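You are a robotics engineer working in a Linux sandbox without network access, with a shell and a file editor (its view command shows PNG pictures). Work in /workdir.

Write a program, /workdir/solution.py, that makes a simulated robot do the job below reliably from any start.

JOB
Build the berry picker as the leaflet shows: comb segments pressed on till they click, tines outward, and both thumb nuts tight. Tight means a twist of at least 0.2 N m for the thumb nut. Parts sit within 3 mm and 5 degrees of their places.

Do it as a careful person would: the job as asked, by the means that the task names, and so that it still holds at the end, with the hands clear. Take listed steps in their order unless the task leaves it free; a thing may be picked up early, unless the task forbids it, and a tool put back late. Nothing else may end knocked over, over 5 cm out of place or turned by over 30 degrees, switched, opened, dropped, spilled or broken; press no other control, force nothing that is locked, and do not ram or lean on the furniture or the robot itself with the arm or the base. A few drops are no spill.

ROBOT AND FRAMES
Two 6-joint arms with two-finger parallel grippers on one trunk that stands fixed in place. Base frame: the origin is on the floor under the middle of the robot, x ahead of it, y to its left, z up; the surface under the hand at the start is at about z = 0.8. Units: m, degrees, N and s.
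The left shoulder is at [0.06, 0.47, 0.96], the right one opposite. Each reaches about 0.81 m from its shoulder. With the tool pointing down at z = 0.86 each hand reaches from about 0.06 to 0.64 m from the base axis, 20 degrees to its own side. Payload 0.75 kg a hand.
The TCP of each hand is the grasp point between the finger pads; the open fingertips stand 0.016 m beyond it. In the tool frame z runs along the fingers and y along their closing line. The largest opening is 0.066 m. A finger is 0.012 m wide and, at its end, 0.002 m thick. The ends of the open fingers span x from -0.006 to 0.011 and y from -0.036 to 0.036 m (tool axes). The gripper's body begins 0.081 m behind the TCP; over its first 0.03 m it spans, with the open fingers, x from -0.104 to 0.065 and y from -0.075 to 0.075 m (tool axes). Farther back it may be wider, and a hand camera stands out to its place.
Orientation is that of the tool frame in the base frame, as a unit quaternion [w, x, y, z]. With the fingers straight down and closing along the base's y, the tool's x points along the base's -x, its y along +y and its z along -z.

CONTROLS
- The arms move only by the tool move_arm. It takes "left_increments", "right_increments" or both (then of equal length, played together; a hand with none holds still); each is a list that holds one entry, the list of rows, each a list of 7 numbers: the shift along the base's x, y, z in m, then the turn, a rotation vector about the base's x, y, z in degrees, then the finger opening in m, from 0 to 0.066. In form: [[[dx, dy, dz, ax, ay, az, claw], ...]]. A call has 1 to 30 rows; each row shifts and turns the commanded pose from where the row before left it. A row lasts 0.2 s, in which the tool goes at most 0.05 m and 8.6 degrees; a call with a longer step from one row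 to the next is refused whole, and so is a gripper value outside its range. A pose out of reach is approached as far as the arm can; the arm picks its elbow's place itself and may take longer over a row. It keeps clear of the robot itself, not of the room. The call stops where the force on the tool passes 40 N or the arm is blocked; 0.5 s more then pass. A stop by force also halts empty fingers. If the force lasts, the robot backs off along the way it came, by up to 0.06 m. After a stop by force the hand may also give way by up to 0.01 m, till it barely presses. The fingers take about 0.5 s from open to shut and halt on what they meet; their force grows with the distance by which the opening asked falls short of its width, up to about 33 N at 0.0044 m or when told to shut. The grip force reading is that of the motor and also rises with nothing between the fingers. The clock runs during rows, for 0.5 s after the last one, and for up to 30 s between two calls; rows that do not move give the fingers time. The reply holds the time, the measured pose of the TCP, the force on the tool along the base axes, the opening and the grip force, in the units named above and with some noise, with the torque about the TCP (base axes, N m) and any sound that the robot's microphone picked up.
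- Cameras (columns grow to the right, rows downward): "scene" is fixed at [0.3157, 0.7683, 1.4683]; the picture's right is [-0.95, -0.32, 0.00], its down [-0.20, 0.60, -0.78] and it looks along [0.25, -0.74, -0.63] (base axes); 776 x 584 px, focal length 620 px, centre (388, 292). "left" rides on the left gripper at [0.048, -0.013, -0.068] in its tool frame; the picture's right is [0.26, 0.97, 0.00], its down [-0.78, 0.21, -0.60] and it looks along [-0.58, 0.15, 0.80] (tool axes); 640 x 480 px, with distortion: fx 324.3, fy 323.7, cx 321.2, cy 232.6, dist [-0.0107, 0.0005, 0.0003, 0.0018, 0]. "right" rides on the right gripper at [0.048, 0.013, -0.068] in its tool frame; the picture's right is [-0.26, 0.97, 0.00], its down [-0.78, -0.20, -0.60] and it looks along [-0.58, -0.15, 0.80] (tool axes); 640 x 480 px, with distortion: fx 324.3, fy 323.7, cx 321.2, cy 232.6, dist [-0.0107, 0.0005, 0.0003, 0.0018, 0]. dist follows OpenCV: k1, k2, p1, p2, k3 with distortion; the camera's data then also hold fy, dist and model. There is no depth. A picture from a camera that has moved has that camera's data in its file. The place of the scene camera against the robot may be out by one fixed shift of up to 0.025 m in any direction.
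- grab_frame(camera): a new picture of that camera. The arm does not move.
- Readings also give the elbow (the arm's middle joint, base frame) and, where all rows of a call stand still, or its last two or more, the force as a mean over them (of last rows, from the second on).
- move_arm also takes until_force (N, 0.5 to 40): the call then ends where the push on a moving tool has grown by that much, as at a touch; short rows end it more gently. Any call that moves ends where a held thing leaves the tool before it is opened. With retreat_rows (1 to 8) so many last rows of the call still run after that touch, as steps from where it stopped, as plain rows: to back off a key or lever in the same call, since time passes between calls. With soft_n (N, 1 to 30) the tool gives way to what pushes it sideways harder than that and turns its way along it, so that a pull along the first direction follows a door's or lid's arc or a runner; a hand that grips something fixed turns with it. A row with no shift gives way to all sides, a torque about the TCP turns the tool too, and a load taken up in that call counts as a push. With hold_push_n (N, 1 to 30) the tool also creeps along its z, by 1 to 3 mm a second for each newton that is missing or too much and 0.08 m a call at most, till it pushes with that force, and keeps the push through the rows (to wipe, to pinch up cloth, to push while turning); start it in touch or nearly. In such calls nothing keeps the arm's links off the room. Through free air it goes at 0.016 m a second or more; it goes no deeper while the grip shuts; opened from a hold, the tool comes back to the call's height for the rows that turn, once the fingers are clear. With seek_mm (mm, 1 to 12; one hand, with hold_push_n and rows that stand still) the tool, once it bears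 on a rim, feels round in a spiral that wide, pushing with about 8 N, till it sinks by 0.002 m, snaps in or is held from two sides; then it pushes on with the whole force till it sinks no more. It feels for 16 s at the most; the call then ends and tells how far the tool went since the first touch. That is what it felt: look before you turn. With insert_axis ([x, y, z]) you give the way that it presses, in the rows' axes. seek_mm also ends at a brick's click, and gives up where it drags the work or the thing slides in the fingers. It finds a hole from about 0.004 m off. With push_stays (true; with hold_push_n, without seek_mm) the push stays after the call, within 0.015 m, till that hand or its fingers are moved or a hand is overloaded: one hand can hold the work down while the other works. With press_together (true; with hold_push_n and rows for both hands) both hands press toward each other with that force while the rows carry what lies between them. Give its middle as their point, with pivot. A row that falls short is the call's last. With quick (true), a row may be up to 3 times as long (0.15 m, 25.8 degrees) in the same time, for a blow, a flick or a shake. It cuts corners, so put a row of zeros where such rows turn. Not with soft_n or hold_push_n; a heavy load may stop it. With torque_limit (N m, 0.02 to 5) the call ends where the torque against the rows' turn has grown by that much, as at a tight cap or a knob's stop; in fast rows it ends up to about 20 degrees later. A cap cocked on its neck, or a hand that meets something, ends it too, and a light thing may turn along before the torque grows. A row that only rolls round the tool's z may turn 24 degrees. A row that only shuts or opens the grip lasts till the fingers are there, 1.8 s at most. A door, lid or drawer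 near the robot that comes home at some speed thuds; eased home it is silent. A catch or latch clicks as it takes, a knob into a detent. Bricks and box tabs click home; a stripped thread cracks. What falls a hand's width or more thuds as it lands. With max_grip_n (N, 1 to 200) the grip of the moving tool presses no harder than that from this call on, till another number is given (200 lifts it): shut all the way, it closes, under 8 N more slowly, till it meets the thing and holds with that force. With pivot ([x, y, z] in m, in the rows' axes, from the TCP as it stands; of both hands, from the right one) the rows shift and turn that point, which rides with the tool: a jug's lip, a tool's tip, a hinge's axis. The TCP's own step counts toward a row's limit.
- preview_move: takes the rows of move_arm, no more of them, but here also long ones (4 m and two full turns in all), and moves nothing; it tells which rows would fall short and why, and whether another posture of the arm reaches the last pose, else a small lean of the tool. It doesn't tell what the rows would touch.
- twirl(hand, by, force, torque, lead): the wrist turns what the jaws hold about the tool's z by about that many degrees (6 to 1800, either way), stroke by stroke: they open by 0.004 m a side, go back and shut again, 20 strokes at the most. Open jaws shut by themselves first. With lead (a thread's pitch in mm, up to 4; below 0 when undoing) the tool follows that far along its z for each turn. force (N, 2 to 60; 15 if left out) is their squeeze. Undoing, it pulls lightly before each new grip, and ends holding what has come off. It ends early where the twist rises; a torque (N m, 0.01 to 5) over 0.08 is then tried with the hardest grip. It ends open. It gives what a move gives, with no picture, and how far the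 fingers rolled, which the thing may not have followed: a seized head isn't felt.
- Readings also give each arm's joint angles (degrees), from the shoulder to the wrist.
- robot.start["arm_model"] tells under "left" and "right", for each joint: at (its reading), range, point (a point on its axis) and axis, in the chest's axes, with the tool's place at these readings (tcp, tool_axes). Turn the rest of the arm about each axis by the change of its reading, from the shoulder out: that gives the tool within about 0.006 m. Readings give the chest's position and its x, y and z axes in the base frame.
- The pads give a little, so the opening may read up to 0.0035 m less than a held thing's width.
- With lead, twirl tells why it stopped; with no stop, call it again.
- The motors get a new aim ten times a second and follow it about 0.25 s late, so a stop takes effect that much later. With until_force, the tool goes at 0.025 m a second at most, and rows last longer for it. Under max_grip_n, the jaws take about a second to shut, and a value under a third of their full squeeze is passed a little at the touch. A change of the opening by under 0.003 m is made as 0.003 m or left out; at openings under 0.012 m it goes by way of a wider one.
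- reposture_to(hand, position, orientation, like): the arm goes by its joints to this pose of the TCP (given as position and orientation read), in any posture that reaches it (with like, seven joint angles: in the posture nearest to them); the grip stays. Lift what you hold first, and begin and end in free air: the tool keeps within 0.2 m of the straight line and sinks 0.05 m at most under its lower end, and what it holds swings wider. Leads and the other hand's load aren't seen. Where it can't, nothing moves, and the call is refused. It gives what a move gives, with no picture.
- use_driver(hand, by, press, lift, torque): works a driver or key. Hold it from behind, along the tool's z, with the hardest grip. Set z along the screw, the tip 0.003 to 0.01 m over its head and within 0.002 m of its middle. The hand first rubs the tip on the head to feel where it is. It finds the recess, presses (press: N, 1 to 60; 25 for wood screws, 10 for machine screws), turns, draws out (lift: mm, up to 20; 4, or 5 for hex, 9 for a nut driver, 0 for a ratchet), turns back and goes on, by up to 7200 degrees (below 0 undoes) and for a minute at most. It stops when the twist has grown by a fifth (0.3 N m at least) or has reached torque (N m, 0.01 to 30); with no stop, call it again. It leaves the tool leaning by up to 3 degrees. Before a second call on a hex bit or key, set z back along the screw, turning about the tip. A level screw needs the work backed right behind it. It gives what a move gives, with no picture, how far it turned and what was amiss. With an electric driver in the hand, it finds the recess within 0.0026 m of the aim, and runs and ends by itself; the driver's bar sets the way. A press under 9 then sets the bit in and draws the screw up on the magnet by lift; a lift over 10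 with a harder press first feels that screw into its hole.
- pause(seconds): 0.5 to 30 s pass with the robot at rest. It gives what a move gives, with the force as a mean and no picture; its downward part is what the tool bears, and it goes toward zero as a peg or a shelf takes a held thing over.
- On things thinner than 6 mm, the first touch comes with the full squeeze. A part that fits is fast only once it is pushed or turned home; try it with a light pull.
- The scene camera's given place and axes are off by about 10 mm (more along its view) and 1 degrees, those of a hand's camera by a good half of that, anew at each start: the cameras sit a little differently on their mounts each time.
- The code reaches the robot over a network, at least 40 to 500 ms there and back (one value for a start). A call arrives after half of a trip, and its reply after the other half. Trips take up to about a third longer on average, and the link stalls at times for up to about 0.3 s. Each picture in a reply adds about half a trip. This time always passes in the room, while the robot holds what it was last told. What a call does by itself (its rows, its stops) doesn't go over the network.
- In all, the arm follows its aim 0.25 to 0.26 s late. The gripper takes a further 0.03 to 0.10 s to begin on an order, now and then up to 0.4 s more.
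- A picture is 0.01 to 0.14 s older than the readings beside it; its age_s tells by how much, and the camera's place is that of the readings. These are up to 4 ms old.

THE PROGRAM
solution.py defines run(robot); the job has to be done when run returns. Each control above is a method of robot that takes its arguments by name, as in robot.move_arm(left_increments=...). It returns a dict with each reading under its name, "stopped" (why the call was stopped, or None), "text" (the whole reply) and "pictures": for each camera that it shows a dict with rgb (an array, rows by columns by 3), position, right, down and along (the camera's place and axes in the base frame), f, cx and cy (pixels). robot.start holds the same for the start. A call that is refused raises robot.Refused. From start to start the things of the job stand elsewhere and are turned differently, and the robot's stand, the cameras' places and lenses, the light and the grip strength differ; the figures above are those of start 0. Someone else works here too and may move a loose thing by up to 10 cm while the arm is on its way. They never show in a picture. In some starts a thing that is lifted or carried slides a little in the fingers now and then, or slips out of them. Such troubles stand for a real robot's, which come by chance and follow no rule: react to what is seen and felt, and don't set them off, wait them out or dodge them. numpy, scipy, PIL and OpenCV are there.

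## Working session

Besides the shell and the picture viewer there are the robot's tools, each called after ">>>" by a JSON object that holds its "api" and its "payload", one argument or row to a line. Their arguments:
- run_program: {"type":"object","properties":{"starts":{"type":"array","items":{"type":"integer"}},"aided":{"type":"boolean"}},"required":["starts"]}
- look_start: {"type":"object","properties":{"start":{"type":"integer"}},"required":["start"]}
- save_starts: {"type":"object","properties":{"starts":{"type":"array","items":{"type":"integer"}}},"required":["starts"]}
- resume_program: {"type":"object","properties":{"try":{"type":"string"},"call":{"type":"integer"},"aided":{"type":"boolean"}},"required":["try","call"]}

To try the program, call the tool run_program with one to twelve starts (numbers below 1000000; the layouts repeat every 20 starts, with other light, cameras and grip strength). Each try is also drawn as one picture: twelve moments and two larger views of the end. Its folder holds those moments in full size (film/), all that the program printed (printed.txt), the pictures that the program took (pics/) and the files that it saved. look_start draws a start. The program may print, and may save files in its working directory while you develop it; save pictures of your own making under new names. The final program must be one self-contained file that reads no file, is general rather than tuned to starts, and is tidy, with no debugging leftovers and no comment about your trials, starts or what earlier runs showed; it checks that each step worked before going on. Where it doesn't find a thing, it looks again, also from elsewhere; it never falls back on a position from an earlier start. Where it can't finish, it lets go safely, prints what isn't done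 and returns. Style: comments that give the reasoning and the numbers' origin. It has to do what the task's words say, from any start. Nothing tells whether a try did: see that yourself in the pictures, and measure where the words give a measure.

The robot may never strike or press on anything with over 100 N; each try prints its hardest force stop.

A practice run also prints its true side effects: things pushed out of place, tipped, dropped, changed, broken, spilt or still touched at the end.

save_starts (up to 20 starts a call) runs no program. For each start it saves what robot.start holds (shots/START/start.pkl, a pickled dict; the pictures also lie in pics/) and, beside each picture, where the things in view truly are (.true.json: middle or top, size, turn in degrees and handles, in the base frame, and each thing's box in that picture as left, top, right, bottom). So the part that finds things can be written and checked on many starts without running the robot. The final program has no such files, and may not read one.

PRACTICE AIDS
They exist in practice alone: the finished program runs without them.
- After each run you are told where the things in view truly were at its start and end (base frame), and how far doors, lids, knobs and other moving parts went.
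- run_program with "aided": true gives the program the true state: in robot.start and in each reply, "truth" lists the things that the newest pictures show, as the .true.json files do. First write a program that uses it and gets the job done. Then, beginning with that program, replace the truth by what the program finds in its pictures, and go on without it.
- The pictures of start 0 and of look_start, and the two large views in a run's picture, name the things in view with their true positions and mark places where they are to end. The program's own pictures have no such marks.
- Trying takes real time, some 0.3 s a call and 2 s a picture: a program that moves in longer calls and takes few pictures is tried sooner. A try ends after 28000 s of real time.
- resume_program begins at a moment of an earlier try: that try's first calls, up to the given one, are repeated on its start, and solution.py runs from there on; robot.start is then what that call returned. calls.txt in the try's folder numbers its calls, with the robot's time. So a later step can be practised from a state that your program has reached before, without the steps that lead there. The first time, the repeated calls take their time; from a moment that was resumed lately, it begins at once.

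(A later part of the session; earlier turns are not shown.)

```bash
cd /workdir && cat src/h_act.py
```

```text
# ---------------------------------------------------------------------------
# Picking, carrying and building in.
# ---------------------------------------------------------------------------
RAMP, HOVER = 17 * MM, 5 * MM       # above an entry: where the slide down begins, and its last halt


ENTRY_PUSH = dict(comb=(6, 9))
NUT_TRAVEL, NUT_PITCH, NUT_LIFT = 6 * MM, 1 * MM, 1.5 * MM
NUT_PUSH, SEATING_TWIST, TIGHT_TWIST, FULL_TWIST = 3, 0.14, 0.26, 0.32


class Builder(Bench):
    def squeeze(self, arm, opening):
        arm.grip = opening
        arm.send([arm.aim] * 2)

    def pick(self, part, carry):
        arm, grasp = carry.arm, carry.grasp
        twin = inv(part.T) @ carry.start
        arm.grip = OPEN
        tool = carry.start @ grasp.T
        self.go(arm, raised(arm, arm.joints_for(tool), tool[2, 3] + 55 * MM))
        if self.sight_loose(arm, arm.photo(), part) is None:
            raise Missing(part)
        arm.grip = grasp.opening
        arm.line(arm.ramp(part.T @ twin @ grasp.T, TIP)(20 * MM), shift=10 * MM, rest=2)
        seen = self.sight_loose(arm, arm.photo(), part, 1.5, 1.5)
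        if seen is None:
            raise Missing(part)
        ramp = arm.ramp(seen @ twin @ grasp.T, TIP)
        arm.poise(ramp, 20 * MM)
        arm.come_down(ramp, 20 * MM, 7 * MM, step=3 * MM)
        say('   hover', between(ramp(7 * MM), arm.tool) / SC)
        arm.adapt(ramp(7 * MM))
        arm.come_down(ramp, 7 * MM, 0)
        say('   at part', between(ramp(0), arm.tool) / SC)
        self.squeeze(arm, 0.0)
        say('   gap', arm.gap, grasp.width)
        if not -4 * MM < arm.gap - grasp.width < 2 * MM:
            self.squeeze(arm, grasp.opening)
            raise Missing(part)
        # The pads have drawn the part into their middle and turned it square to them.
        pads = pose(apply(inv(grasp.T), grasp.point))
        slid = between(pads, inv(arm.tool) @ seen @ twin @ grasp.T @ pads) * (1, 0, 1, 0, 1, 0)
        arm.load = part
        arm.hold = arm.taken = nudge(pads, slid) @ inv(grasp.T @ pads)
        arm.line(shifted(arm.tool, Z * STOPOVER_RISE), shift=6 * MM, rest=2)
        self.sight_load(arm, arm.photo())

    def release(self, arm, rise):
        part, arm.load = arm.load, None
        part.T = arm.tool @ arm.hold
        self.squeeze(arm, round(arm.gap + 11 * MM, 3))
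        arm.line(shifted(arm.tool, Z * rise), shift=8 * MM)

    def check_reach(self, arm, tool):
        """A part that has turned in the fingers may call for a pose that the plan did not foresee."""
        q = arm.joints_for(tool)
        if q[2] < ELBOW_LEAST - 6 * DEG or q[4] > 126 * DEG or arm_room(
                arm, q, round(arm.gap, 3), self.besides()) < -3 * MM:
            raise Trouble('the %s sits too crooked in the fingers' % arm.load.kind)

    def put_down(self, arm, T):
        part = arm.load
        self.check_reach(arm, T @ inv(arm.hold))
        self.go(arm, arm.joints_for(shifted(T @ inv(arm.hold), Z * STOPOVER_RISE)))
        self.sight_load(arm, arm.photo())
        tool = T @ inv(arm.hold)
        self.check_reach(arm, tool)
        ramp = arm.ramp(tool, TIP)
        arm.poise(ramp, RAMP)
        arm.come_down(ramp, RAMP, -3 * MM, step=3 * MM)
        say('   put down', between(tool, arm.tool) / SC)
        if arm.tool[2, 3] - tool[2, 3] > 6 * MM:
            raise Trouble('the %s meets something before it is down' % part.kind)
        arm.relax()
        self.release(arm, 35 * MM)
        part.T = flat(*part.T[:2, 3], 0, yaw_of(part.T))

    def set_aside(self, arm):
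        """Puts the held part on whatever free spot suits the way it sits in the fingers."""
        spots, rooms = free_spots(arm.load.shape, self.board.T, [*self.besides(), self.tine_space()])
        tools = spots @ inv(arm.hold)
        costs = (strain(arm, tools, 85 * DEG) + 10 * soft(rooms, 30 * MM, 5 * MM) + self.chance.random(len(spots))
                 + 3 * np.linalg.norm(tools[:, :3, 3] - arm.tool[:3, 3], axis=1))
        for i in np.argsort(costs)[:np.isfinite(costs).sum()]:
            if rooms[i] > 5 * MM and arm_room(arm, arm.joints_for(tools[i]), 0.04, self.besides()) > 0:
                return self.put_down(arm, spots[i])
        raise Trouble('no place to put the %s down' % arm.load.kind)

    def gauge(self, arm, seat):
        """Looks at the held part and the floor together. Returns the tool's pose for the seat."""
        picture = arm.photo()
        if not self.sight_load(arm, picture):
            say('   NOT SEEN in the hand')
        floor = self.sight_floor(arm, picture)
        if floor is None:
            raise Missing(self.floor)
        self.check_reach(arm, floor @ seat @ inv(arm.hold))
        return floor @ seat @ inv(arm.hold)

    def thread(self, arm, seat, seated, entry, points, first):
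        """Brings the held part's holes over their pegs, and a few mm down onto them."""
        kind = arm.load.kind
        neighbours = [p.seat[:2, 3] for p in self.built() if p.kind == kind == 'comb']
        drift = self.floor.T[:2, :2] @ unit(seat[:2, 3] - np.mean(neighbours, 0)) / 4 if neighbours else (0, 0)

        def ramp_to(seated, offset):
            middle = apply(arm.hold, points.mean(0))
            return arm.ramp(shifted(seated, Z * entry + offset), middle, drift, 0.03 * DEG if first else 0)

        for attempt in range(8):
            offset = rot(Z * 2.4 * attempt) @ X * 0.35 * MM * np.sqrt(max(attempt - 1, 0))
            for loop in range(3):
                ramp = ramp_to(seated, offset)
                arm.poise(ramp, RAMP)
                arm.come_down(ramp, RAMP, HOVER)
                if abs(arm.tool[2, 3] - ramp(HOVER)[2, 3]) < 6 * MM:
                    arm.adapt(ramp(HOVER))
                say('   hover', (apply(arm.tool @ arm.hold, points.mean(0)) - apply(ramp(HOVER) @ arm.hold, points.mean(0))) / MM, rotvec(arm.tool @ inv(ramp(HOVER))) / DEG)
                seated = self.gauge(arm, seat)
                ramp = ramp_to(seated, offset)
                miss = apply(arm.tool @ arm.hold, points) - apply(ramp(HOVER) @ arm.hold, points)
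                say('   miss', (miss / MM).round(1).tolist())
                if np.linalg.norm(miss[:, :2], axis=1).max() < 1.3 * MM and miss[:, 2].min() > -2.5 * MM:
                    break
            arm.come_down(ramp, HOVER, -6 * MM, step=1.5 * MM)
            for force in (*ENTRY_PUSH.get(kind, (3,)), None):
                sunk = apply(ramp(0) @ arm.hold, points) - apply(arm.tool @ arm.hold, points)
                say('   ENTRY', kind, attempt, 'loops', loop + 1, 'next', force, 'sunk', (sunk / MM).round(1).tolist(), arm.reply[arm.name + '_wrist_force'], brief(arm.reply))
                if sunk[:, 2].mean() > 3.8 * MM:
                    return seated
                if force:
                    arm.push(force, apply(arm.hold, points.mean(0)))
        raise Trouble('the %s does not go on' % kind)

    def build_in(self, carry, seat):
        arm, part = carry.arm, carry.arm.load
        place = pose(seat[:3, 3])
        twin = inv(place) @ seat
        arm.clicked = False
        self.check_reach(arm, self.floor.T @ seat @ inv(arm.hold))
        self.go(arm, arm.joints_for(way_in(part.kind, self.floor.T @ place)[0] @ twin @ inv(arm.hold)))
        seated = self.gauge(arm, seat)
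        way = np.array(way_in(part.kind, seated @ arm.hold @ inv(twin))) @ twin @ inv(arm.hold)
        if way[0][2, 3] - seated[2, 3] > ENTRIES[part.kind][0][0] * MM + RAMP + 5 * MM:
            arm.anchor(arm.aim_for(arm.joints_for(way[0]), np.zeros(6)))
            for T in way:
                arm.line(T, shift=6 * MM, turn=4 * DEG, rest=2)
                say('   way in', between(T, arm.tool) / SC, arm.reply[arm.name + '_wrist_force'])
        for i, (entry, points) in enumerate(ENTRIES[part.kind]):
            seated = self.thread(arm, seat, seated, entry * MM, np.array(points) * MM, i == 0)
        above = arm.tool[2, 3] - seated[2, 3]
        if part.kind not in ('comb', 'nut'):
            arm.come_down(arm.ramp(shifted(seated, Z * above), TIP), 0, -above - 4 * MM, step=3 * MM)
        say('   seat', (arm.tool[:3, 3] - seated[:3, 3]) / MM, arm.reply[arm.name + '_wrist_force'], brief(arm.reply))
        for force in (12, 16, 20, 24, 28, 32) if part.kind == 'comb' else (5,):
            if arm.clicked:
                break
            arm.push(force, apply(arm.hold, carry.grasp.point))
            say('   push', force, (arm.tool[:3, 3] - seated[:3, 3]) / MM, arm.reply[arm.name + '_wrist_force'], brief(arm.reply))
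        arm.relax()
        seated = self.gauge(arm, seat)
        off = between(seated @ arm.hold, arm.tool @ arm.hold)
        say('   SEATED', part.kind, off / SC, arm.clicked)
        if not arm.clicked and off[2] > dict(comb=0.7, nut=9).get(part.kind, 2.5) * MM:
            raise Trouble('the %s does not go home' % part.kind)
        self.release(arm, 40 * MM)
        part.seat = shifted(seat, Z * NUT_TRAVEL * (part.kind == 'nut'))
        part.T = self.floor.T @ part.seat
        self.inspect(arm, part)
        return part

    def inspect(self, arm, part):
        picture = arm.photo()
        floor = self.sight_floor(arm, picture)
        if floor is None:
            return
        guess = arm.expect(picture.q, floor @ part.seat)
        others = self.in_the_way(arm, picture, part.shape, guess, [part])
        home, off = (fit(picture, part.shape, guess, doubt, others) for doubt in (spread(0.5, 0.5), spread((1.5, 1.5, 5), 3)))
        say('   INSPECT', part.kind, '%.2f %.2f n%d' % (home.score, off.score, home.count), between(guess, home.T) / SC, between(guess, off.T) / SC)

    def tighten(self, nut):
        """Runs a nut down its rod in long strokes, then pulls it tight in a short one."""
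        seat = pose(np.r_[nut.seat[:2, 3], SEATS['nut'][0][2] * MM])
        plan = plan_strokes(self.arms, self.floor.T @ shifted(seat, Z * NUT_LIFT), self.besides(nut))
        if plan is None:
            raise Trouble('no hand can turn the nut')
        arm, grasp, first, last = plan
        say('strokes', arm.name, grasp.lean, first / DEG, last / DEG)
        point, floor, began = apply(inv(grasp.T), grasp.point), self.floor.T, self.floor.T
        short = (first + last) / 2 + np.linspace(17.5, -17.5, 8) * DEG
        angle = short[0]

        def path(end, rise=0.0):
            nonlocal angle
            height = NUT_LIFT + (nut.seat[2, 3] - seat[2, 3]) / 2 + rise
            angles, angle = np.linspace(angle, end, int(abs(end - angle) / (7.5 * DEG)) + 2)[1:], end
            return arm.joints_for(np.array([floor @ seat @ flat(0, 0, height, a) @ grasp.T for a in angles]))

        def turn_to(end, push):
            qs = path(end)
            if not arm.send([aim + arm.lead_for(q, push, point) for q, aim in zip(qs, arm.aims_along(qs))]):
                raise Trouble('the hand was stopped at the nut')
            axis = arm.chain(arm.q)[:3, 2]
            say('      turn %.0f tool %.2f up %.2f' % (end / DEG, arm.reply[arm.name + '_moment'] @ axis / axis[2], arm.reply[arm.name + '_moment'][2]), arm.gap, arm.reply[arm.name + '_wrist_force'], between(arm.tool_at(qs[-1]), arm.tool) / SC)
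            return arm.reply[arm.name + '_moment'] @ axis / axis[2]

        def stroke(angles, enough):
            nonlocal floor
            arm.follow(path(angles[0], 1 * MM), rest=0)
            arm.anchor(arm.aims_along(path(angle))[0])
            floor = self.sight_floor(arm, arm.photo())
            nut_report(self, arm)
            if floor is None or abs(between(began, floor)[5]) > 8 * DEG:
                raise Missing(self.floor)
            arm.grip = 0.0
            arm.follow(path(angle), rest=0)
            if not -4 * MM < arm.gap - grasp.width < 2 * MM:
                raise Trouble('the fingers missed the nut')
            peak = 0.0
            for end in angles[1:]:
                nut.turns += (angle - end) / (2 * np.pi)
                peak = max(peak, turn_to(end, NUT_PUSH) - idle)
                if peak > enough:
                    break
            say('   STROKE total %.2f peak %.2f' % (nut.turns, peak), arm.reply[arm.name + '_gripper_force'], brief(arm.reply))
            nut.seat = shifted(seat, Z * max(NUT_TRAVEL - nut.turns * NUT_PITCH, 0))
            arm.relax()
            self.squeeze(arm, NUT_OPENING)
            return peak

        arm.grip = NUT_OPENING
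        self.go(arm, path(angle, 35 * MM)[0])
        floor = self.sight_floor(arm, arm.photo())
        if floor is None:
            raise Missing(self.floor)
        arm.line(arm.tool_at(path(angle, 4 * MM)[0]), shift=8 * MM, rest=0)
        arm.anchor(arm.aims_along(path(angle))[0])
        idle = np.mean([turn_to(end, 0) for end in short[1:7]][1:])
        twist, pulls = 0.0, 0
        while nut.turns < 9 and pulls < 5:
            if twist > SEATING_TWIST:
                twist = stroke(short, FULL_TWIST)
                pulls += twist > SEATING_TWIST
                if twist > TIGHT_TWIST:
                    arm.line(shifted(arm.tool, Z * 40 * MM), shift=8 * MM)
                    self.inspect(arm, nut)
                    return nut_report(self, arm)
            else:
                pieces = 1 if nut.turns < 4 else round((first - last) / (20 * DEG))
                twist = stroke(np.linspace(first, last, pieces + 1), SEATING_TWIST)
        raise Trouble('the nut does not get tight')

    def tine_space(self):
        return Part('tines', self.floor.T @ TINES_AT)

    def clear_tine_space(self):
        """Moves away what lies where the tines will be. A single comb may stay if it is the first to go on."""
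        for _ in range(8):
            space = self.tine_space()
            there = [p for p in self.loose() if clearance(space.shape, space.T, p.shape, p.T) < 4 * MM]
            there.sort(key=lambda p: p.kind == 'comb')
            if not there or (len(there) == 1 and there[0].kind == 'comb'):
                return there
            for part in there:
                start = Station(part.kind, part.T, self.besides(part))
                carry = plan_stopover(self.arms, start, None, self.board.T, [space])[1]
                if carry:
                    say('carry', part.kind, carry.arm.name, 'out of the way', carry.start[:3, 3], carry.end[:3, 3])
                    self.pick(part, carry)
                    self.put_down(carry.arm, carry.end)
                    break
            else:
                break
        return []

    def carry_to_seat(self, kind, seat):
        """Builds in the handiest part of a kind, by way of a free spot if need be."""
        for _ in range(4):
            best, direct, chosen, carry = np.inf, False, None, None
            for part in (kind == 'comb' and self.clear_tine_space()) or self.loose(kind):
                start = Station(kind, part.T, self.besides(part))
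                end = Station(kind, self.floor.T @ seat, self.besides(part), way_in(kind, self.floor.T @ seat))
                plan = plan_carry(self.arms, start, end, best)
                if plan:
                    best, direct, chosen, carry = plan.cost, True, part, plan
                if best > 2.5:
                    cost, plan = plan_stopover(self.arms, start, end, self.board.T, [self.tine_space()], best - 2.5)
                    if plan:
                        best, direct, chosen, carry = cost + 2.5, False, part, plan
            if carry is None:
                raise Trouble('no way to bring a %s to its place' % kind)
            say('carry', kind, carry.arm.name, 'direct' if direct else 'stopover', round(best, 1), 'lean', carry.grasp.lean, carry.start[:3, 3], carry.end[:3, 3])
            self.pick(chosen, carry)
            if direct:
                return self.build_in(carry, inv(self.floor.T) @ carry.end)
            self.put_down(carry.arm, carry.end)
        raise Trouble('the %s gets no nearer to its place' % kind)

    def withdraw(self):
        """Takes the hands straight up from the work, and empties them."""
        for arm in self.arms:
            if not arm.load and arm.grip < 0.01:
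                self.squeeze(arm, round(arm.gap + 12 * MM, 3))
            rise = 0.04 if arm.tool[2, 3] < 0.13 else 0
            if arm.load and room(arm.load.shape, arm.tool @ arm.hold, [self.floor]) < 10 * MM:
                rise = (SEATS[arm.load.kind][0][2] + WAYS_IN[arm.load.kind][0][1]) * MM - (arm.tool @ arm.hold)[2, 3]
            if rise > 0:
                arm.line(shifted(arm.tool, Z * rise), shift=5 * MM)
            if arm.load:
                self.set_aside(arm)

    def persist(self, step, *arguments):
        """Tries a step till it has worked. In between it clears up, and looks again at what it has lost track of."""
        trouble = None
        for attempt in range(7):
            try:
                if trouble:
                    self.withdraw()
                    if attempt % 3 == 0:
                        self.parts = self.besides(*self.loose())
                        self.survey()
                    if isinstance(trouble, Missing) and trouble.part in self.parts:
                        self.find_again(trouble.part)
                return step(*arguments)
            except Trouble as new:
                say('TROUBLE', new)
                trouble = new
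                on_trouble(self)
        raise trouble

    def build(self):
        done = 0
        for kind, seats in SEATS.items():
            for seat in seats:
                done += 1
                if done > len(self.built()):
                    part = self.persist(self.carry_to_seat, kind, pose(np.array(seat) * MM))
                    report(self); checkpoint(self, kind)
                for nut in self.built():
                    if nut.kind == 'nut' and not nut.turns:
                        self.persist(self.tighten, nut)
                        report(self); checkpoint(self, 'tight')

    def hands_clear(self):
        self.withdraw()
        for arm in self.arms:
            self.travel(arm, arm.park)
```

```bash
cd /workdir && cat w/dev.py; echo ------; cat w/r9.py; echo ------; cat w/dry.py; echo ------; cat w/t51.py; echo -----; cat w/t50.py; echo ----; cat w/t40.py; cat w/both.sh; cat w/st.py; cat w/lg.sh
```

```text
# ---------------- development helpers (not in the final program) ----------------
import pickle, os, time
np.set_printoptions(precision=2, suppress=True, linewidth=200)
SC = np.r_[[MM] * 3, [DEG] * 3]
class Tap:
    """logs all calls"""
    def __init__(s, robot):
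        s.r = robot; s.start = robot.start; s.Refused = robot.Refused; s.calls = []; s.truth = {}; s.tag = ''
        s.note(robot.start)
    def note(s, r):
        if r.get('truth'): s.truth_now = r['truth']
    def __getattr__(s, name):
        f = getattr(s.r, name)
        def g(**kw):
            r = f(**kw); s.note(r)
            s.calls.append(dict(name=name, kw=kw, tag=s.tag, r={k: ({c: {a: b for a, b in p.items() if a != 'rgb'} for c, p in v.items()} if k == 'pictures' else v) for k, v in r.items()}))
            return r
        return g
def true_pose(t):
    n = t['name']; T = flat(*t['centre'], (t.get('yaw', 0) + 90) * DEG)
    off = {'picker floor': (0, 0, -47), 'comb segment': (38.5, 0, -9), 'clamp bar': (0, 0, -14), 'picker side': (0, 0, -31), 'picker back': (0, 0, -31),
           'berry gate': (0, 0, -26), 'handle plate': (0, 0, -26), 'thumb nut': (0, 0, -8)}.get(n, (0, 0, -9))
    return T @ pose(np.array(off) * MM)
def truths(tr, name): return [true_pose(t) for t in tr if t['name'] == name]
def brief(r):
    return ' | '.join(l for l in r['text'].split('\n') if not any(k in l for k in ('_position', '_orientation', '_moment', 'joint angles', '_elbow', 'chest ', 'joints allow', '_gripper_force', '_finger_gap', '_wrist_force', '_mean force')))
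KIND={'comb segment':'comb','clamp bar':'bar','picker side':'side','picker back':'back','berry gate':'gate','handle plate':'lid','thumb nut':'nut','picker floor':'floor'}
def say(*a): print(*a)
def note(name, f, step): print('   fit %s %.2f n%d' % (name, f.score, f.count), (step / SC).round(1))
PICS = []
_photo = Arm.photo
def _p(s):
    p = _photo(s); b = BENCH[0]
    d = dict(p.__dict__); d.update(rgb=cv2.imencode('.png', p.rgb.astype(np.uint8), [cv2.IMWRITE_PNG_COMPRESSION, 1])[1], smooth=None, free=np.packbits(p.free), camera=None, errors=s.errors, base=s.base, arm=s.name, tool=s.tool_at(p.q), lens=s.lens(), call=len(s.robot.calls) + CALL0[0],
        hold=(s.load.kind, s.hold) if s.load else None, parts=[(x.kind, x.T, x.seat) for x in b.parts if x is not s.load], truth=getattr(s.robot, 'truth_now', None))
    with open('pics.pkl', 'ab') as f: pickle.dump(d, f)
    PICS.append(1); print('  [pic %d call %d]' % (len(PICS) - 1, d['call']))
    return p
Arm.photo = _p
BENCH = [None]; CALL0 = [0]
def checkpoint(b, tag=''):
    n = len(b.robot.calls) + CALL0[0]
    st = dict(n=n, arms=[{k: v for k, v in a.__dict__.items() if k not in ('robot', 'load')} for a in b.arms], load=[b.parts.index(a.load) if a.load else None for a in b.arms],
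              parts=[{k: v for k, v in p.__dict__.items() if k != 'shape'} for p in b.parts], extra={k: v for k, v in b.__dict__.items() if k not in ('robot', 'arms', 'parts', 'floor', 'board')})
    pickle.dump(st, open('ck_%d.pkl' % n, 'wb')); print('CHECKPOINT', n, tag, time.strftime('%H:%M:%S'), 'cpu %.0f' % time.process_time(), 't', b.arms[0].reply['time_s'], b.arms[1].reply['time_s'])
def restore(cls, robot, path):
    st = pickle.load(open('/workdir/runs/' + path, 'rb')); b = cls.__new__(cls); b.robot = robot; b.parts = []; b.arms = []; CALL0[0] = st['n']
    for d in [d for d in st['parts'] if d['kind'] in SHAPES]:
        p = Part(d['kind'], d['T']); p.__dict__.update(d); b.parts.append(p)
    for d, l in zip(st['arms'], st['load']):
        a = Arm.__new__(Arm); a.__dict__.update(d); a.robot = robot; a.load = None if l is None else b.parts[l]; b.arms.append(a)
    b.floor = b.parts[0]; b.board = [p for p in b.parts if p.kind == 'board'][0]; b.__dict__.update(st['extra']); BENCH[0] = b
    return b
def true_layout(b, i):
    import json
    T = {}
    for c in ['scene', 'left', 'right']:
        for t in json.load(open(f'/workdir/shots/{i}/pics/000_{c}.true.json'))['things']: T[(t['name'], tuple(t['centre']))] = t
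    F = truths(T.values(), 'picker floor')[0]; b.F = F
    b.parts += [Part(KIND[t['name']], inv(F) @ true_pose(t)) for t in T.values() if t['name'] in KIND and t['name'] != 'picker floor']
    b.board = Part('board', flat(.02, 0, 0))
    b.parts += [b.board, Part('surroundings', flat(.02, 0, 0))] + [Part('rack', p.T @ SLOTS[p.kind]) for p in b.parts if p.kind in SLOTS]
    return F
def report(b):
    tr = getattr(b.robot, 'truth_now', [])
    F = truths(tr, 'picker floor')
    if F: print('TRUTH floor', between(b.F, F[0])[[0, 1, 5]] / SC[[0, 1, 5]], [(KIND[t['name']], *(between(F[0], true_pose(t))[[0, 1, 2]] / MM).round(1).tolist(), round(yaw_of(inv(F[0]) @ true_pose(t)) / DEG), t['tilt']) for t in tr if t['name'] in KIND and t['name'] != 'picker floor' and np.abs(between(F[0], true_pose(t))[:2]).max() < .08])

def quiet(f):
    """the tool's reply shows the tail of the prints, so they go to a file of their own"""
    def run(robot):
        import sys, traceback
        out = sys.stdout; sys.stdout = open('log.txt', 'w', buffering=1)
        try: f(robot)
        except Exception: traceback.print_exc(file=sys.stdout)
        finally:
            sys.stdout = out; print(''.join(open('log.txt').readlines()[-3:])[-500:])
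    return run

def auto_restore(cls, robot):
    import glob
    s = os.getcwd().split('start')[-1]
    for f in sorted(glob.glob(f'/workdir/runs/*_start{s}/ck_*.pkl'), reverse=True):
        n = f.split('ck_')[-1][:-4]
        try: L = [l.split() for l in open(os.path.dirname(f) + '/calls.txt')]
        except OSError: continue
        if any(l[0] == n and abs(float(l[1]) - robot.start['time_s']) < .06 for l in L):
            print('restored', f); return restore(cls, robot, f.split('runs/')[1])
    raise SystemExit('no checkpoint')

def nut_report(b, arm):
    tr = getattr(b.robot, 'truth_now', [])
    print('      truth', [(t['centre'], t['yaw'], t['tilt']) for t in tr if t['name'] == 'thumb nut' and t['centre'][2] > .85], [(t['centre'][:2], t['yaw']) for t in tr if t['name'] == 'picker floor'])
------


def on_trouble(b):
    b.robot.grab_frame(camera='scene')
    print('TRUE', [(KIND.get(t['name'], t['name']), *(apply(inv(b.F), t['centre']) / MM).round().tolist(), t.get('yaw'), t.get('tilt')) for t in b.robot.truth_now if t['name'] in KIND or 'rack' in t['name']] if hasattr(b, 'F') else '')
    checkpoint(b, 'trouble')
    b.troubles = getattr(b, 'troubles', 0) + 1
    if b.troubles > 6: raise SystemExit('too many troubles')


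@quiet
def run(robot):
    robot = Tap(robot)
    try:
        if robot.start['time_s'] > 0: b = auto_restore(Builder, robot)
        else:
            b = BENCH[0] = Builder(robot); print(time.strftime('%H:%M:%S'))
            b.get_ready()
            if hasattr(robot, 'truth_now'):
                robot.grab_frame(camera='scene'); b.truth0 = robot.truth_now
                b.F = [F for c in robot.calls for F in truths(c['r'].get('truth') or [], 'picker floor')][0]
            checkpoint(b, 'ready')
        b.build()
        print('ALL DONE')
    except (Trouble, SystemExit) as e: print('END', e)
    b.hands_clear()
------
# plan-only dry run over layouts
from eng import *
import eng,sys,time,pickle
class R:
    pass
class Dry(Builder):
    def travel(s,arm,q):
        if plan_way(arm,q,s.besides()) is None: s.log.append('NOWAY')
        arm.q=q
    def pick(s,part,c):
        arm=c.arm;tool=c.start@c.grasp.T;arm.grip=arm.gap=OPEN
        s.go(arm,raised(arm,arm.joints_for(tool),tool[2,3]+.055))
        arm.load=part;arm.hold=inv(c.grasp.T);arm.gap=c.grasp.width;arm.grip=0;arm.q=arm.joints_for(shifted(tool,Z*.03))
        s.log.append('%s%s%.0f'%(part.kind[:2],arm.name[0].upper(),c.cost))
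    def put_down(s,arm,T):
        s.check_reach(arm,T@inv(arm.hold));s.go(arm,arm.joints_for(shifted(T@inv(arm.hold),Z*.03)));arm.load.T=T;arm.load=None;s.log[-1]+='>'
    def build_in(s,c,seat):
        arm=c.arm;p=arm.load;place=pose(seat[:3,3]);s.check_reach(arm,seat@inv(arm.hold))
        s.go(arm,arm.joints_for(way_in(p.kind,place)[0]@inv(place)@seat@inv(arm.hold)))
        arm.q=arm.joints_for(shifted(seat@inv(arm.hold),Z*.04));p.seat=p.T=seat;arm.load=None;arm.gap=arm.grip=arm.gap+.01;return p
eng.say=lambda *a:None
if __name__=='__main__':
  for i in map(int,sys.argv[1].split(',')):
    r=R();r.start=pickle.load(open(f'/workdir/shots/{i}/start.pkl','rb'));b=Dry(r);F=true_layout(b,i);b.log=[];t0=time.time()
    for a in b.arms: a.base=inv(F);a.q=a.park
    for kind,seats in SEATS.items():
        for seat in seats:
            try: b.carry_to_seat(kind,pose(np.array(seat)*MM))
            except Trouble as e:
                b.log.append('!!%s!!'%e)
                for a in b.arms: a.load=None
    print(i,' '.join(b.log),round(time.time()-t0),flush=True)
------
from pv import *
def setup(run,ck,idx):
    b=restore(Builder,None,f'{run}/ck_{ck}.pkl');D=load(run);P=[]
    for i in idx:
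        p=pic(D[i]);p.arm=b.arms[p.arm=='right'];p.camera=p.arm.tool_at(p.q)@p.arm.lens();P.append(p)
    return b,P
if __name__=='__main__':
  import glob
  ck=min(int(f.split('ck_')[1][:-4]) for f in glob.glob('/workdir/runs/028_start47/ck_*'))
  for run,ck,idx,kind,mid,half in [('028_start47',ck,range(18),'bar',(0,0),(.3,.52)),('028_start41',241,(69,70,71),'comb',(-.16,.12),(.22,.22))]:
    b,P=setup(run,ck,idx);o=Overhead(P,mid,half);sh=SHAPES[kind]
    for h in (0,-12*MM):
        for l,T in o.search(sh,h,9,SYMMETRY[kind]):
            T[2,3]=0;g=resting(sh,T,b.board.T);s,U=b.confirm(P,sh,g)
            print(kind,h,'%.2f %.2f'%(l,s),(U[:3,3]/MM).round(),round(yaw_of(U)/DEG),round(tilt_of(U)/DEG))
    if kind=='bar': print('truth',b.confirm(P,sh,resting(sh,flat(.019,-.3565,0,-14*DEG),b.board.T))[0])
-----
from pv import *
D=load('028_start55');out=[]
for i in (84,85):
    p=pic(D[i]);k,h=p.hold;g=inv(p.lens)@h
    for dz in (0,-8,-11,-13,-14.5,-16):
        f=fit(p,SHAPES[k],nudge(g,np.r_[0,0,dz*MM,0,0,0]),spread((1,.3,1),(.4,1,.4)));print(i,dz,round(f.score,2),f.count,between(g,f.T)/SC)
    f=fit(p,SHAPES[k],nudge(g,np.r_[0,0,-14*MM,0,0,0]),spread((1,.3,1),(.4,1,.4)))
    p.rgb=(p.rgb/255)**.7*255;out.append(draw(p,[(SHAPES[k],f.T)],1))
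mont(out,2)
----
from sv import *
import eng
import sys,time
eng.say=lambda *a:print(*a) if a[1] in ("side","back") else None
for s in map(int,sys.argv[1].split(',')):
    b,P,top,tr,oth=setup(s);tr.append(('board',flat(.02,0,0)))
    t0=time.time();b.parts=[b.floor];b.board=None
    b.discover(P);o=[]
    for p in b.parts:
        e=[between(U,p.T) for k,U in tr if k==p.kind]
        if e:
            e=min(e,key=lambda e:np.linalg.norm(e[:2]));sy=SYMMETRY[p.kind]
            if np.linalg.norm(e[:3])>.003 or abs(wrap(e[5]*sy)/sy)>8*DEG: o.append((p.kind,(e/SC).round().tolist()))
    print(s,'lacking',[k for k in STOCK if b.lacking(k)],o,round(time.time()-t0,1))
#!/bin/bash
(OMP_NUM_THREADS=1 python $1 20,21,23,24,25,27 $2 > o1.txt 2>&1 &  OMP_NUM_THREADS=1 python $1 28,29,31,32,34,35 $2 > o2.txt 2>&1; wait; cat o1.txt o2.txt)
import sys,glob,re,collections,numpy as np
np.set_printoptions(precision=2,suppress=True,linewidth=200)
E=collections.defaultdict(list);S=collections.defaultdict(list);I=collections.defaultdict(list);H=collections.defaultdict(list);Fl=collections.defaultdict(list);L=collections.defaultdict(list);P=[]
for f in sorted(sum([glob.glob(f'/workdir/runs/{r}_start*/log.txt') for r in sys.argv[1].split(',')],[])):
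    s=f.split('start')[1].split('/')[0];last=None;kind='';push=0
    for l in open(f):
        w=l.replace('[',' ').replace(']',' ').split()
        if not w: continue
        if w[0]=='carry': kind=w[1];ent=[]
        if w[0]=='ENTRY':
            if w[6]==dict(comb='6').get(w[1],'3'): ent.append(w[2])
        if w[0]=='push': push=int(w[1])
        if w[0]=='SEATED':
            S[kind].append(list(map(float,w[2:8])));n=len(ent)-(2 if kind=='side' else 1);E[kind].append('%s:%d'%(s,n) if n else 0)
            if kind=='comb': P.append(push if w[-1]=='True' else -1)
        if w[0]=='INSPECT': I[w[1]].append([float(x.lstrip('n')) for x in w[2:]])
        if w[:2]==['fit','held']: H[w[2]].append(float(w[3]))
        elif w[:2]==['fit','floor']: Fl[kind].append((float(w[2]),int(w[3][1:])))
        elif w[0]=='fit' and w[1]==kind: L[kind].append(float(w[2]))
print('comb push',sorted(collections.Counter(P).items()))
for k in S:
    print(k,len(S[k]),'retries',[e for e in E[k] if e]);a=np.array(S[k]);print('  seated med',np.median(a,0),'z range',a[:,2].min(),a[:,2].max())
    a=np.array(I[k]);print('  inspect home',np.percentile(a[:,0],[0,10,50]),'gain',np.sort(a[:,1]-a[:,0])[-3:],'n',a[:,2].min(),'| held',np.percentile(H[k],[0,10,50]),'loose',np.percentile(L[k],[0,10,50]),'floor',np.percentile(Fl[k],[0,10,50],axis=0).T.ravel())
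#!/bin/bash
grep "carry\|REFIND\|REFUSED\|ENTRY\|SEATED\|push\|SLID\|   seat\|CHECK\|END\|Error\|NOT SEEN\|gap\|way in\|TRUTH\|^[A-Z]" /workdir/runs/$1/log.txt | cut -c1-${2:-190}
```

```bash
cd /workdir; ls runs | tail -30; df -h /workdir | tail -1
```

```text
025_start6
026_start6
027_start20
027_start21
027_start23
027_start24
027_start25
027_start27
027_start28
027_start29
027_start31
027_start32
027_start34
027_start35
028_start40
028_start41
028_start42
028_start43
028_start44
028_start45
028_start47
028_start48
028_start52
028_start53
028_start54
028_start55
029_start40
029_start47
029_start53
030_start53
/dev/vda        252G  3.8G   78G   5% /
```

```bash
cd /workdir && ls; ls w; for s in 40 41 42 43 44 45 47 48 52 53 54 55; do echo "== $s"; grep "TROUBLE\|^END\|ALL DONE\|DROPPED\|SLID\|Error" runs/028_start$s/log.txt | cut -c1-100 | head -9; done
```

```text
pics
runs
shots
solution.py
src
src_ctx6
start0
w
a.png
ba.py
base.py
both.sh
cal.pkl
dev.py
dry.py
eng.py
floor7.pkl
h_act_old.txt
hov.pkl
kin.py
lay.py
lf0.png
lf1.png
lf10.png
lf2.png
lf3.png
lf4.png
lf5.png
lf6.png
lf7.png
lf8.png
lf9.png
lg.sh
mask7.pkl
mk.sh
models0.py
mont.py
mounts.pkl
mounts2.pkl
o1.txt
o2.txt
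plan.txt
pnp.py
pv.py
r1.py
r10.py
r11.py
r2.py
r3.py
r4.py
r5.py
r6.py
r7.py
r8.py
r9.py
sc0.png
sc1.png
sc2.png
st.py
sv.py
t1.py
t10.py
t11.py
t12.py
t13.py
t14.py
t15.py
t16.py
t17.py
t18.py
t19.py
t2.py
t20.py
t21.py
t22.py
t23.py
t24.py
t25.py
t26.py
t27.py
t28.py
t29.py
t3.py
t30.py
t31.py
t32.py
t33.py
t34.py
t35.py
t36.py
t37.py
t38.py
t39.py
t4.py
t40.py
t41.py
t42.py
t43.py
t44.py
t45.py
t46.py
t47.py
t48.py
t49.py
t5.py
t50.py
t51.py
t6.py
t7.py
t8.py
t9.py
x1.py
x2.py
== 40
   SLID
   SLID
   SLID
ALL DONE
== 41
TROUBLE the comb is not where it was
TROUBLE the comb is not where it was
TROUBLE no way to bring a comb to its place
TROUBLE no way to bring a comb to its place
TROUBLE no way to bring a comb to its place
TROUBLE no way to bring a comb to its place
TROUBLE no way to bring a comb to its place
END too many troubles
== 42
TROUBLE the floor is not where it was
TROUBLE the floor is not where it was
TROUBLE the floor is not where it was
TROUBLE the floor is not where it was
TROUBLE the floor is not where it was
TROUBLE the floor is not where it was
TROUBLE the floor is not where it was
END too many troubles
== 43
   SLID
DROPPED lid [-0.11 -0.28  0.09]
TROUBLE the lid is not where it was
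TROUBLE the floor is not where it was
TROUBLE the floor is not where it was
TROUBLE the floor is not where it was
TROUBLE the floor is not where it was
TROUBLE the floor is not where it was
TROUBLE the floor is not where it was
== 44
   SLID
TROUBLE the bar does not go home
DROPPED bar [-0.05 -0.14  0.03]
TROUBLE the bar is not where it was
TROUBLE the bar is not where it was
TROUBLE no way to bring a bar to its place
TROUBLE no way to bring a bar to its place
TROUBLE no way to bring a bar to its place
TROUBLE the bar is not where it was
== 45
TROUBLE no way to bring a back to its place
TROUBLE no way to bring a back to its place
TROUBLE no way to bring a back to its place
TROUBLE no way to bring a back to its place
TROUBLE no way to bring a back to its place
TROUBLE no way to bring a back to its place
TROUBLE no way to bring a back to its place
END too many troubles
== 47
TROUBLE no way to bring a bar to its place
TROUBLE no way to bring a bar to its place
TROUBLE no way to bring a bar to its place
TROUBLE no way to bring a bar to its place
TROUBLE no way to bring a bar to its place
TROUBLE no way to bring a bar to its place
TROUBLE no way to bring a bar to its place
END too many troubles
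== 48
TROUBLE the floor is not where it was
TROUBLE the floor is not where it was
TROUBLE the floor is not where it was
TROUBLE the floor is not where it was
TROUBLE the floor is not where it was
TROUBLE the floor is not where it was
TROUBLE the floor is not where it was
END too many troubles
== 52
TROUBLE the floor is not where it was
TROUBLE the floor is not where it was
TROUBLE the floor is not where it was
TROUBLE the floor is not where it was
TROUBLE the floor is not where it was
TROUBLE the floor is not where it was
TROUBLE the floor is not where it was
END too many troubles
== 53
TROUBLE the comb is not where it was
TROUBLE the side does not go home
TROUBLE the side is not where it was
TROUBLE no way to bring a side to its place
TROUBLE no way to bring a side to its place
TROUBLE no way to bring a side to its place
TROUBLE no way to bring a side to its place
END too many troubles
== 54
   SLID
   SLID
TROUBLE the floor is not where it was
TROUBLE the floor is not where it was
TROUBLE the floor is not where it was
TROUBLE the floor is not where it was
TROUBLE the floor is not where it was
TROUBLE the floor is not where it was
TROUBLE the floor is not where it was
== 55
TROUBLE the side does not go on
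TROUBLE the side meets something before it is down
TROUBLE the side meets something before it is down
TROUBLE the side meets something before it is down
TROUBLE the side meets something before it is down
TROUBLE the side meets something before it is down
TROUBLE the side meets something before it is down
END too many troubles
```

```bash
cd /workdir && cat w/pv.py; echo ----; cat w/eng.py; echo ----; cat w/t47.py; echo ---; cat w/sv.py
```

```text
# usage: pv.py RUN idx,idx [crop|full] : pictures of a run with the believed models drawn in
from eng import *
import sys
def load(run):
    out=[]
    with open(f'/workdir/runs/{run}/pics.pkl','rb') as f:
        while True:
            try: out.append(pickle.load(f))
            except EOFError: return out
def pic(d):
    p=Picture.__new__(Picture);p.__dict__=dict(d);p.rgb=cv2.imdecode(d["rgb"],1);p.smooth=cv2.GaussianBlur(p.rgb.astype(np.float32),(0,0),.6)
    p.free=np.unpackbits(d['free'])[:p.rgb[...,0].size].reshape(p.rgb.shape[:2])>0
    p.cam=d['tool']@d['lens'];return p
def items(p):
    it=[(SHAPES[p.hold[0]],inv(p.lens)@p.hold[1])] if p.hold else []
    return it+[(SHAPES[k],inv(p.cam)@T) for k,T,s in p.parts if k not in('surroundings',)]
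if __name__=='__main__':
    D=load(sys.argv[1]);mode=sys.argv[3] if len(sys.argv)>3 else 'full';out=[]
    for i in map(int,sys.argv[2].split(',')):
        p=pic(D[i]);p.rgb=(p.rgb/255)**.7*255
        sc=2 if 'crop' in mode else 1
        im=draw(p,[] if 'raw' in mode else items(p),sc)
        if 'crop' in mode: im=im[200:680,320:960]
        im=im.copy();cv2.putText(im,str(i),(5,470),0,.8,(0,255,255),2);out.append(im)
    mont(out,2 if len(out) in(2,4) else min(3,len(out)))
----
import glob,os,pickle
for f in sorted(glob.glob('/workdir/src/[a-x]_*.py')): exec(compile(open(f).read(),f,'exec'))
np.set_printoptions(precision=2,suppress=True,linewidth=200)
def draw(pic,items,scale=2,crop=None,img=None):
    im=cv2.resize(pic.rgb[:,:,::-1].astype(np.uint8),None,fx=scale,fy=scale,interpolation=cv2.INTER_CUBIC)
    allp=[]
    for k,(sh,T) in enumerate(items):
        keep,pts,px,n,rim=visible_edges(pic,sh,T,[x for j,x in enumerate(items) if j!=k])
        allp.append(px)
        for p,nn,r in zip(px,n,rim):
            q=(p+0.5)*scale-0.5;t=nn[::-1]*(1,-1)*2
            cv2.line(im,tuple(((q-t)*16).astype(int)),tuple(((q+t)*16).astype(int)),(255,255,0) if r else (255,0,255),1,cv2.LINE_AA,4)
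    if crop is not None:
        allp=np.vstack(allp[:1]); c=(allp.min(0)+allp.max(0))/2*scale if len(allp) else np.array([320,240])*scale
        x=int(np.clip(c[0]-crop[0]/2,0,im.shape[1]-crop[0]));y=int(np.clip(c[1]-crop[1]/2,0,im.shape[0]-crop[1]))
        im=im[y:y+crop[1],x:x+crop[0]]
    return im
def mont(a,n=3,name='/workdir/w/a.png'):
    a=list(a)
    while len(a)%n: a.append(a[0]*0)
    cv2.imwrite(name,np.vstack([np.hstack(a[i:i+n]) for i in range(0,len(a),n)]))
exec(compile(open('/workdir/w/dev.py').read(),'/workdir/w/dev.py','exec')); plain_photo=_photo
----
from pv import *
import glob
CEN=dict(comb=(-38.5,0,9),bar=(0,0,14),side=(0,0,31),back=(0,0,31),gate=(0,0,26),lid=(0,0,26),nut=(0,0,8))
def floorF(d): return pickle.load(open(sorted(glob.glob(d+'/ck_*.pkl'))[0],'rb'))['extra']['F']
if __name__=='__main__':
  for d in sorted(glob.glob('/workdir/runs/%s_start*'%sys.argv[1])):
    F=floorF(d);last=None
    for i,x in enumerate(load(d.split('/')[-1])):
        if not x['hold']: last=None;continue
        k,h=x['hold'];T=x['tool']@h;c=apply(T,np.array(CEN[k])*MM)
        tt=[(np.linalg.norm(apply(inv(F),t['centre'])-c),j) for j,t in enumerate(x['truth']) if KIND.get(t['name'])==k]
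        if not tt or min(tt)[0]>.05: continue
        t=x['truth'][min(tt)[1]];ct=apply(inv(F),t['centre']);loc=apply(inv(x['tool']),ct)/MM
        if (last is None and np.linalg.norm(ct-c)>3.5*MM) or (last is not None and last[0]==k and np.linalg.norm(loc-last[1])>2.5 and x['call']-last[2]<7):
            print(d[-2:],i,k,'true-believed',(ct-c)/MM,'tilt',t['tilt'],'believed',round(tilt_of(T)/DEG),'moved in tool',None if last is None else loc-last[1],'z %.0f'%(ct[2]/MM))
        last=k,loc,x['call']
---
from eng import *
import eng
from pv import load,pic
class R: pass
def setup(s,run='027'):
    f=sorted(glob.glob(f'/workdir/runs/{run}_start{s}/ck_*.pkl'))[0]
    b=restore(Builder,R(),f.split('runs/')[1]);D=load(f'{run}_start{s}');P=[pic(d) for d in D]
    for p in P:
        p.arm=[a for a in b.arms if a.name==p.arm][0];p.camera=p.cam=p.arm.tool_at(p.q)@p.arm.lens()
    T={}
    for tr in [b.truth0]+[d['truth'] for d in D]:
        for t in tr: T[(t['name'],tuple(np.round(t['centre'],2)))]=t
    F=truths(T.values(),'picker floor')[0]
    tr=[(KIND[t['name']],inv(F)@true_pose(t)) for t in T.values() if t['name'] in KIND and t['name']!='picker floor']
    tr=[x for i,x in enumerate(tr) if not any(y[0]==x[0] and np.linalg.norm(x[1][:3,3]-y[1][:3,3])<.008 for y in tr[:i])]
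    top=[p for p in P if p.camera[2,3]>.285]
    return b,P,top,tr,{t['name']:inv(F)@true_pose(t) for t in T.values() if t['name'] not in KIND}
```

```bash
cd /workdir && cat w/r11.py; tail -20 runs/030_start53/log.txt | cut -c1-220; ls runs/030_start53 runs/030_start53/film; python w/st.py 028
```

```text
@quiet
def run(robot):
    robot = Tap(robot); b = BENCH[0] = Builder(robot)
    for a in b.arms: a.anchor(a.park)
    arm = b.arms[0]; b.calibrate(arm)
    T = pose((0.0115 + .0033, 0.0615, 0.06), DOWN); arm.grip = 0.03
    b.go(arm, arm.joints_for(shifted(T, Z * .07))); arm.line(T, shift=8 * MM); b.squeeze(arm, 0.0)
    arm.line(shifted(T, (-0.02, -0.085, 0)), shift=5 * MM); b.squeeze(arm, 0.03)
    arm.line(shifted(arm.tool, Z * .08)); arm.anchor(arm.park)
  [pic 0 call 4]
   fit blades 0.48 n284 [ 1.  -5.6 -5.5  0.2 -0.2  0.1]
   floor search [0.71 0.27 0.3  0.35 0.16 0.15 0.13 0.14 0.71 0.22 0.29 0.2  0.15 0.15 0.29 0.15] 344
  [pic 1 call 6]
   fit blades 0.48 n320 [-0.2 -0.1  0.4 -0.2 -0.  -0.1]
   fit learn floor 0.66 n516 [ 0.4  1.   0.2 -0.2  1.1 -0.3]
  [pic 2 call 8]
   fit blades 0.44 n284 [ 0.   0.  -0.2 -0.  -0.   0. ]
   fit learn floor 0.73 n478 [ 0.2 -1.7  2.1 -0.4 -0.1 -0. ]
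  [pic 3 call 10]
   fit blades 0.47 n320 [ 0.1 -0.1 -0.3 -0.1 -0.  -0. ]
   fit learn floor 0.65 n467 [ 0.2 -0.1  0.2 -0.1 -0.2 -0. ]
  [pic 4 call 12]
   fit blades 0.49 n283 [ 0.1  0.  -0.3  0.1 -0.   0. ]
   fit learn floor 0.63 n498 [ 0.5 -0.3  0.1 -0.  -0.1 -0.1]
runs/030_start53:
calls.txt
film
film.png
log.txt
pics
pics.pkl
printed.txt
solution.py

runs/030_start53/film:
00_0s.png
01_7s.png
02_7s.png
03_14s.png
04_23s.png
05_23s.png
06_30s.png
07_30s.png
08_38s.png
09_44s.png
10_44s.png
11_44s.png
comb push [(12, 55), (16, 16)]
comb 71 retries ['42:1', '45:2', '45:1', '47:1', '48:1', '52:1', '54:1', '55:1']
  seated med [-0.17 -0.13  0.16 -0.24  0.09 -0.07] z range -1.54 2.76
  inspect home [0.3  0.41 0.51] gain [0.13 0.15 0.15] n 84.0 | held [0.3  0.43 0.57] loose [0.08 0.4  0.52] floor [  0.39   0.45   0.54  59.   109.9  325.5 ]
bar 10 retries ['48:1']
  seated med [ 0.26  0.05  0.49  0.01 -0.22 -0.33] z range -0.29 7.81
  inspect home [0.65 0.65 0.69] gain [0.05 0.1  0.14] n 87.0 | held [0.24 0.56 0.64] loose [0.48 0.54 0.74] floor [  0.34   0.39   0.45 207.   313.8  416.  ]
side 17 retries ['53:6']
  seated med [ 0.29  0.29  0.68 -0.02 -0.17  0.06] z range 0.03 10.18
  inspect home [0.44 0.44 0.56] gain [0.01 0.01 0.07] n 76.0 | held [0.02 0.12 0.51] loose [0.07 0.49 0.62] floor [  0.36   0.38   0.48  83.   227.3  417.5 ]
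back 6 retries ['48:1']
  seated med [ 0.    0.68 -0.38  0.38 -0.04 -0.13] z range -1.53 2.13
  inspect home [0.52 0.54 0.62] gain [0.01 0.02 0.04] n 98.0 | held [0.21 0.34 0.55] loose [0.64 0.65 0.7 ] floor [  0.32   0.34   0.4   54.   225.4  482.  ]
gate 6 retries []
  seated med [-0.81  0.15 -0.12 -0.13  0.52 -0.06] z range -3.04 0.33
  inspect home [0.48 0.49 0.62] gain [0.1  0.16 0.23] n 53.0 | held [0.2  0.29 0.63] loose [0.49 0.58 0.69] floor [  0.36   0.37   0.45 301.   404.9  573.5 ]
lid 1 retries []
  seated med [0.75 0.27 0.04 0.2  0.01 0.14] z range 0.04 0.04
  inspect home [0.65 0.65 0.65] gain [0.] n 248.0 | held [0.21 0.51 0.6 ] loose [0.59 0.63 0.69] floor [ 0.    0.    0.54  0.    0.   12.  ]
nut 2 retries []
  seated med [-0.15  0.13  5.04  0.23  0.28  0.12] z range 4.79 5.3
  inspect home [0.49 0.49 0.51] gain [0.02 0.04 0.04] n 76.0 | held [0.5  0.58 0.63] loose [0.56 0.61 0.65] floor [  0.36   0.37   0.4  100.   112.   735.  ]
```

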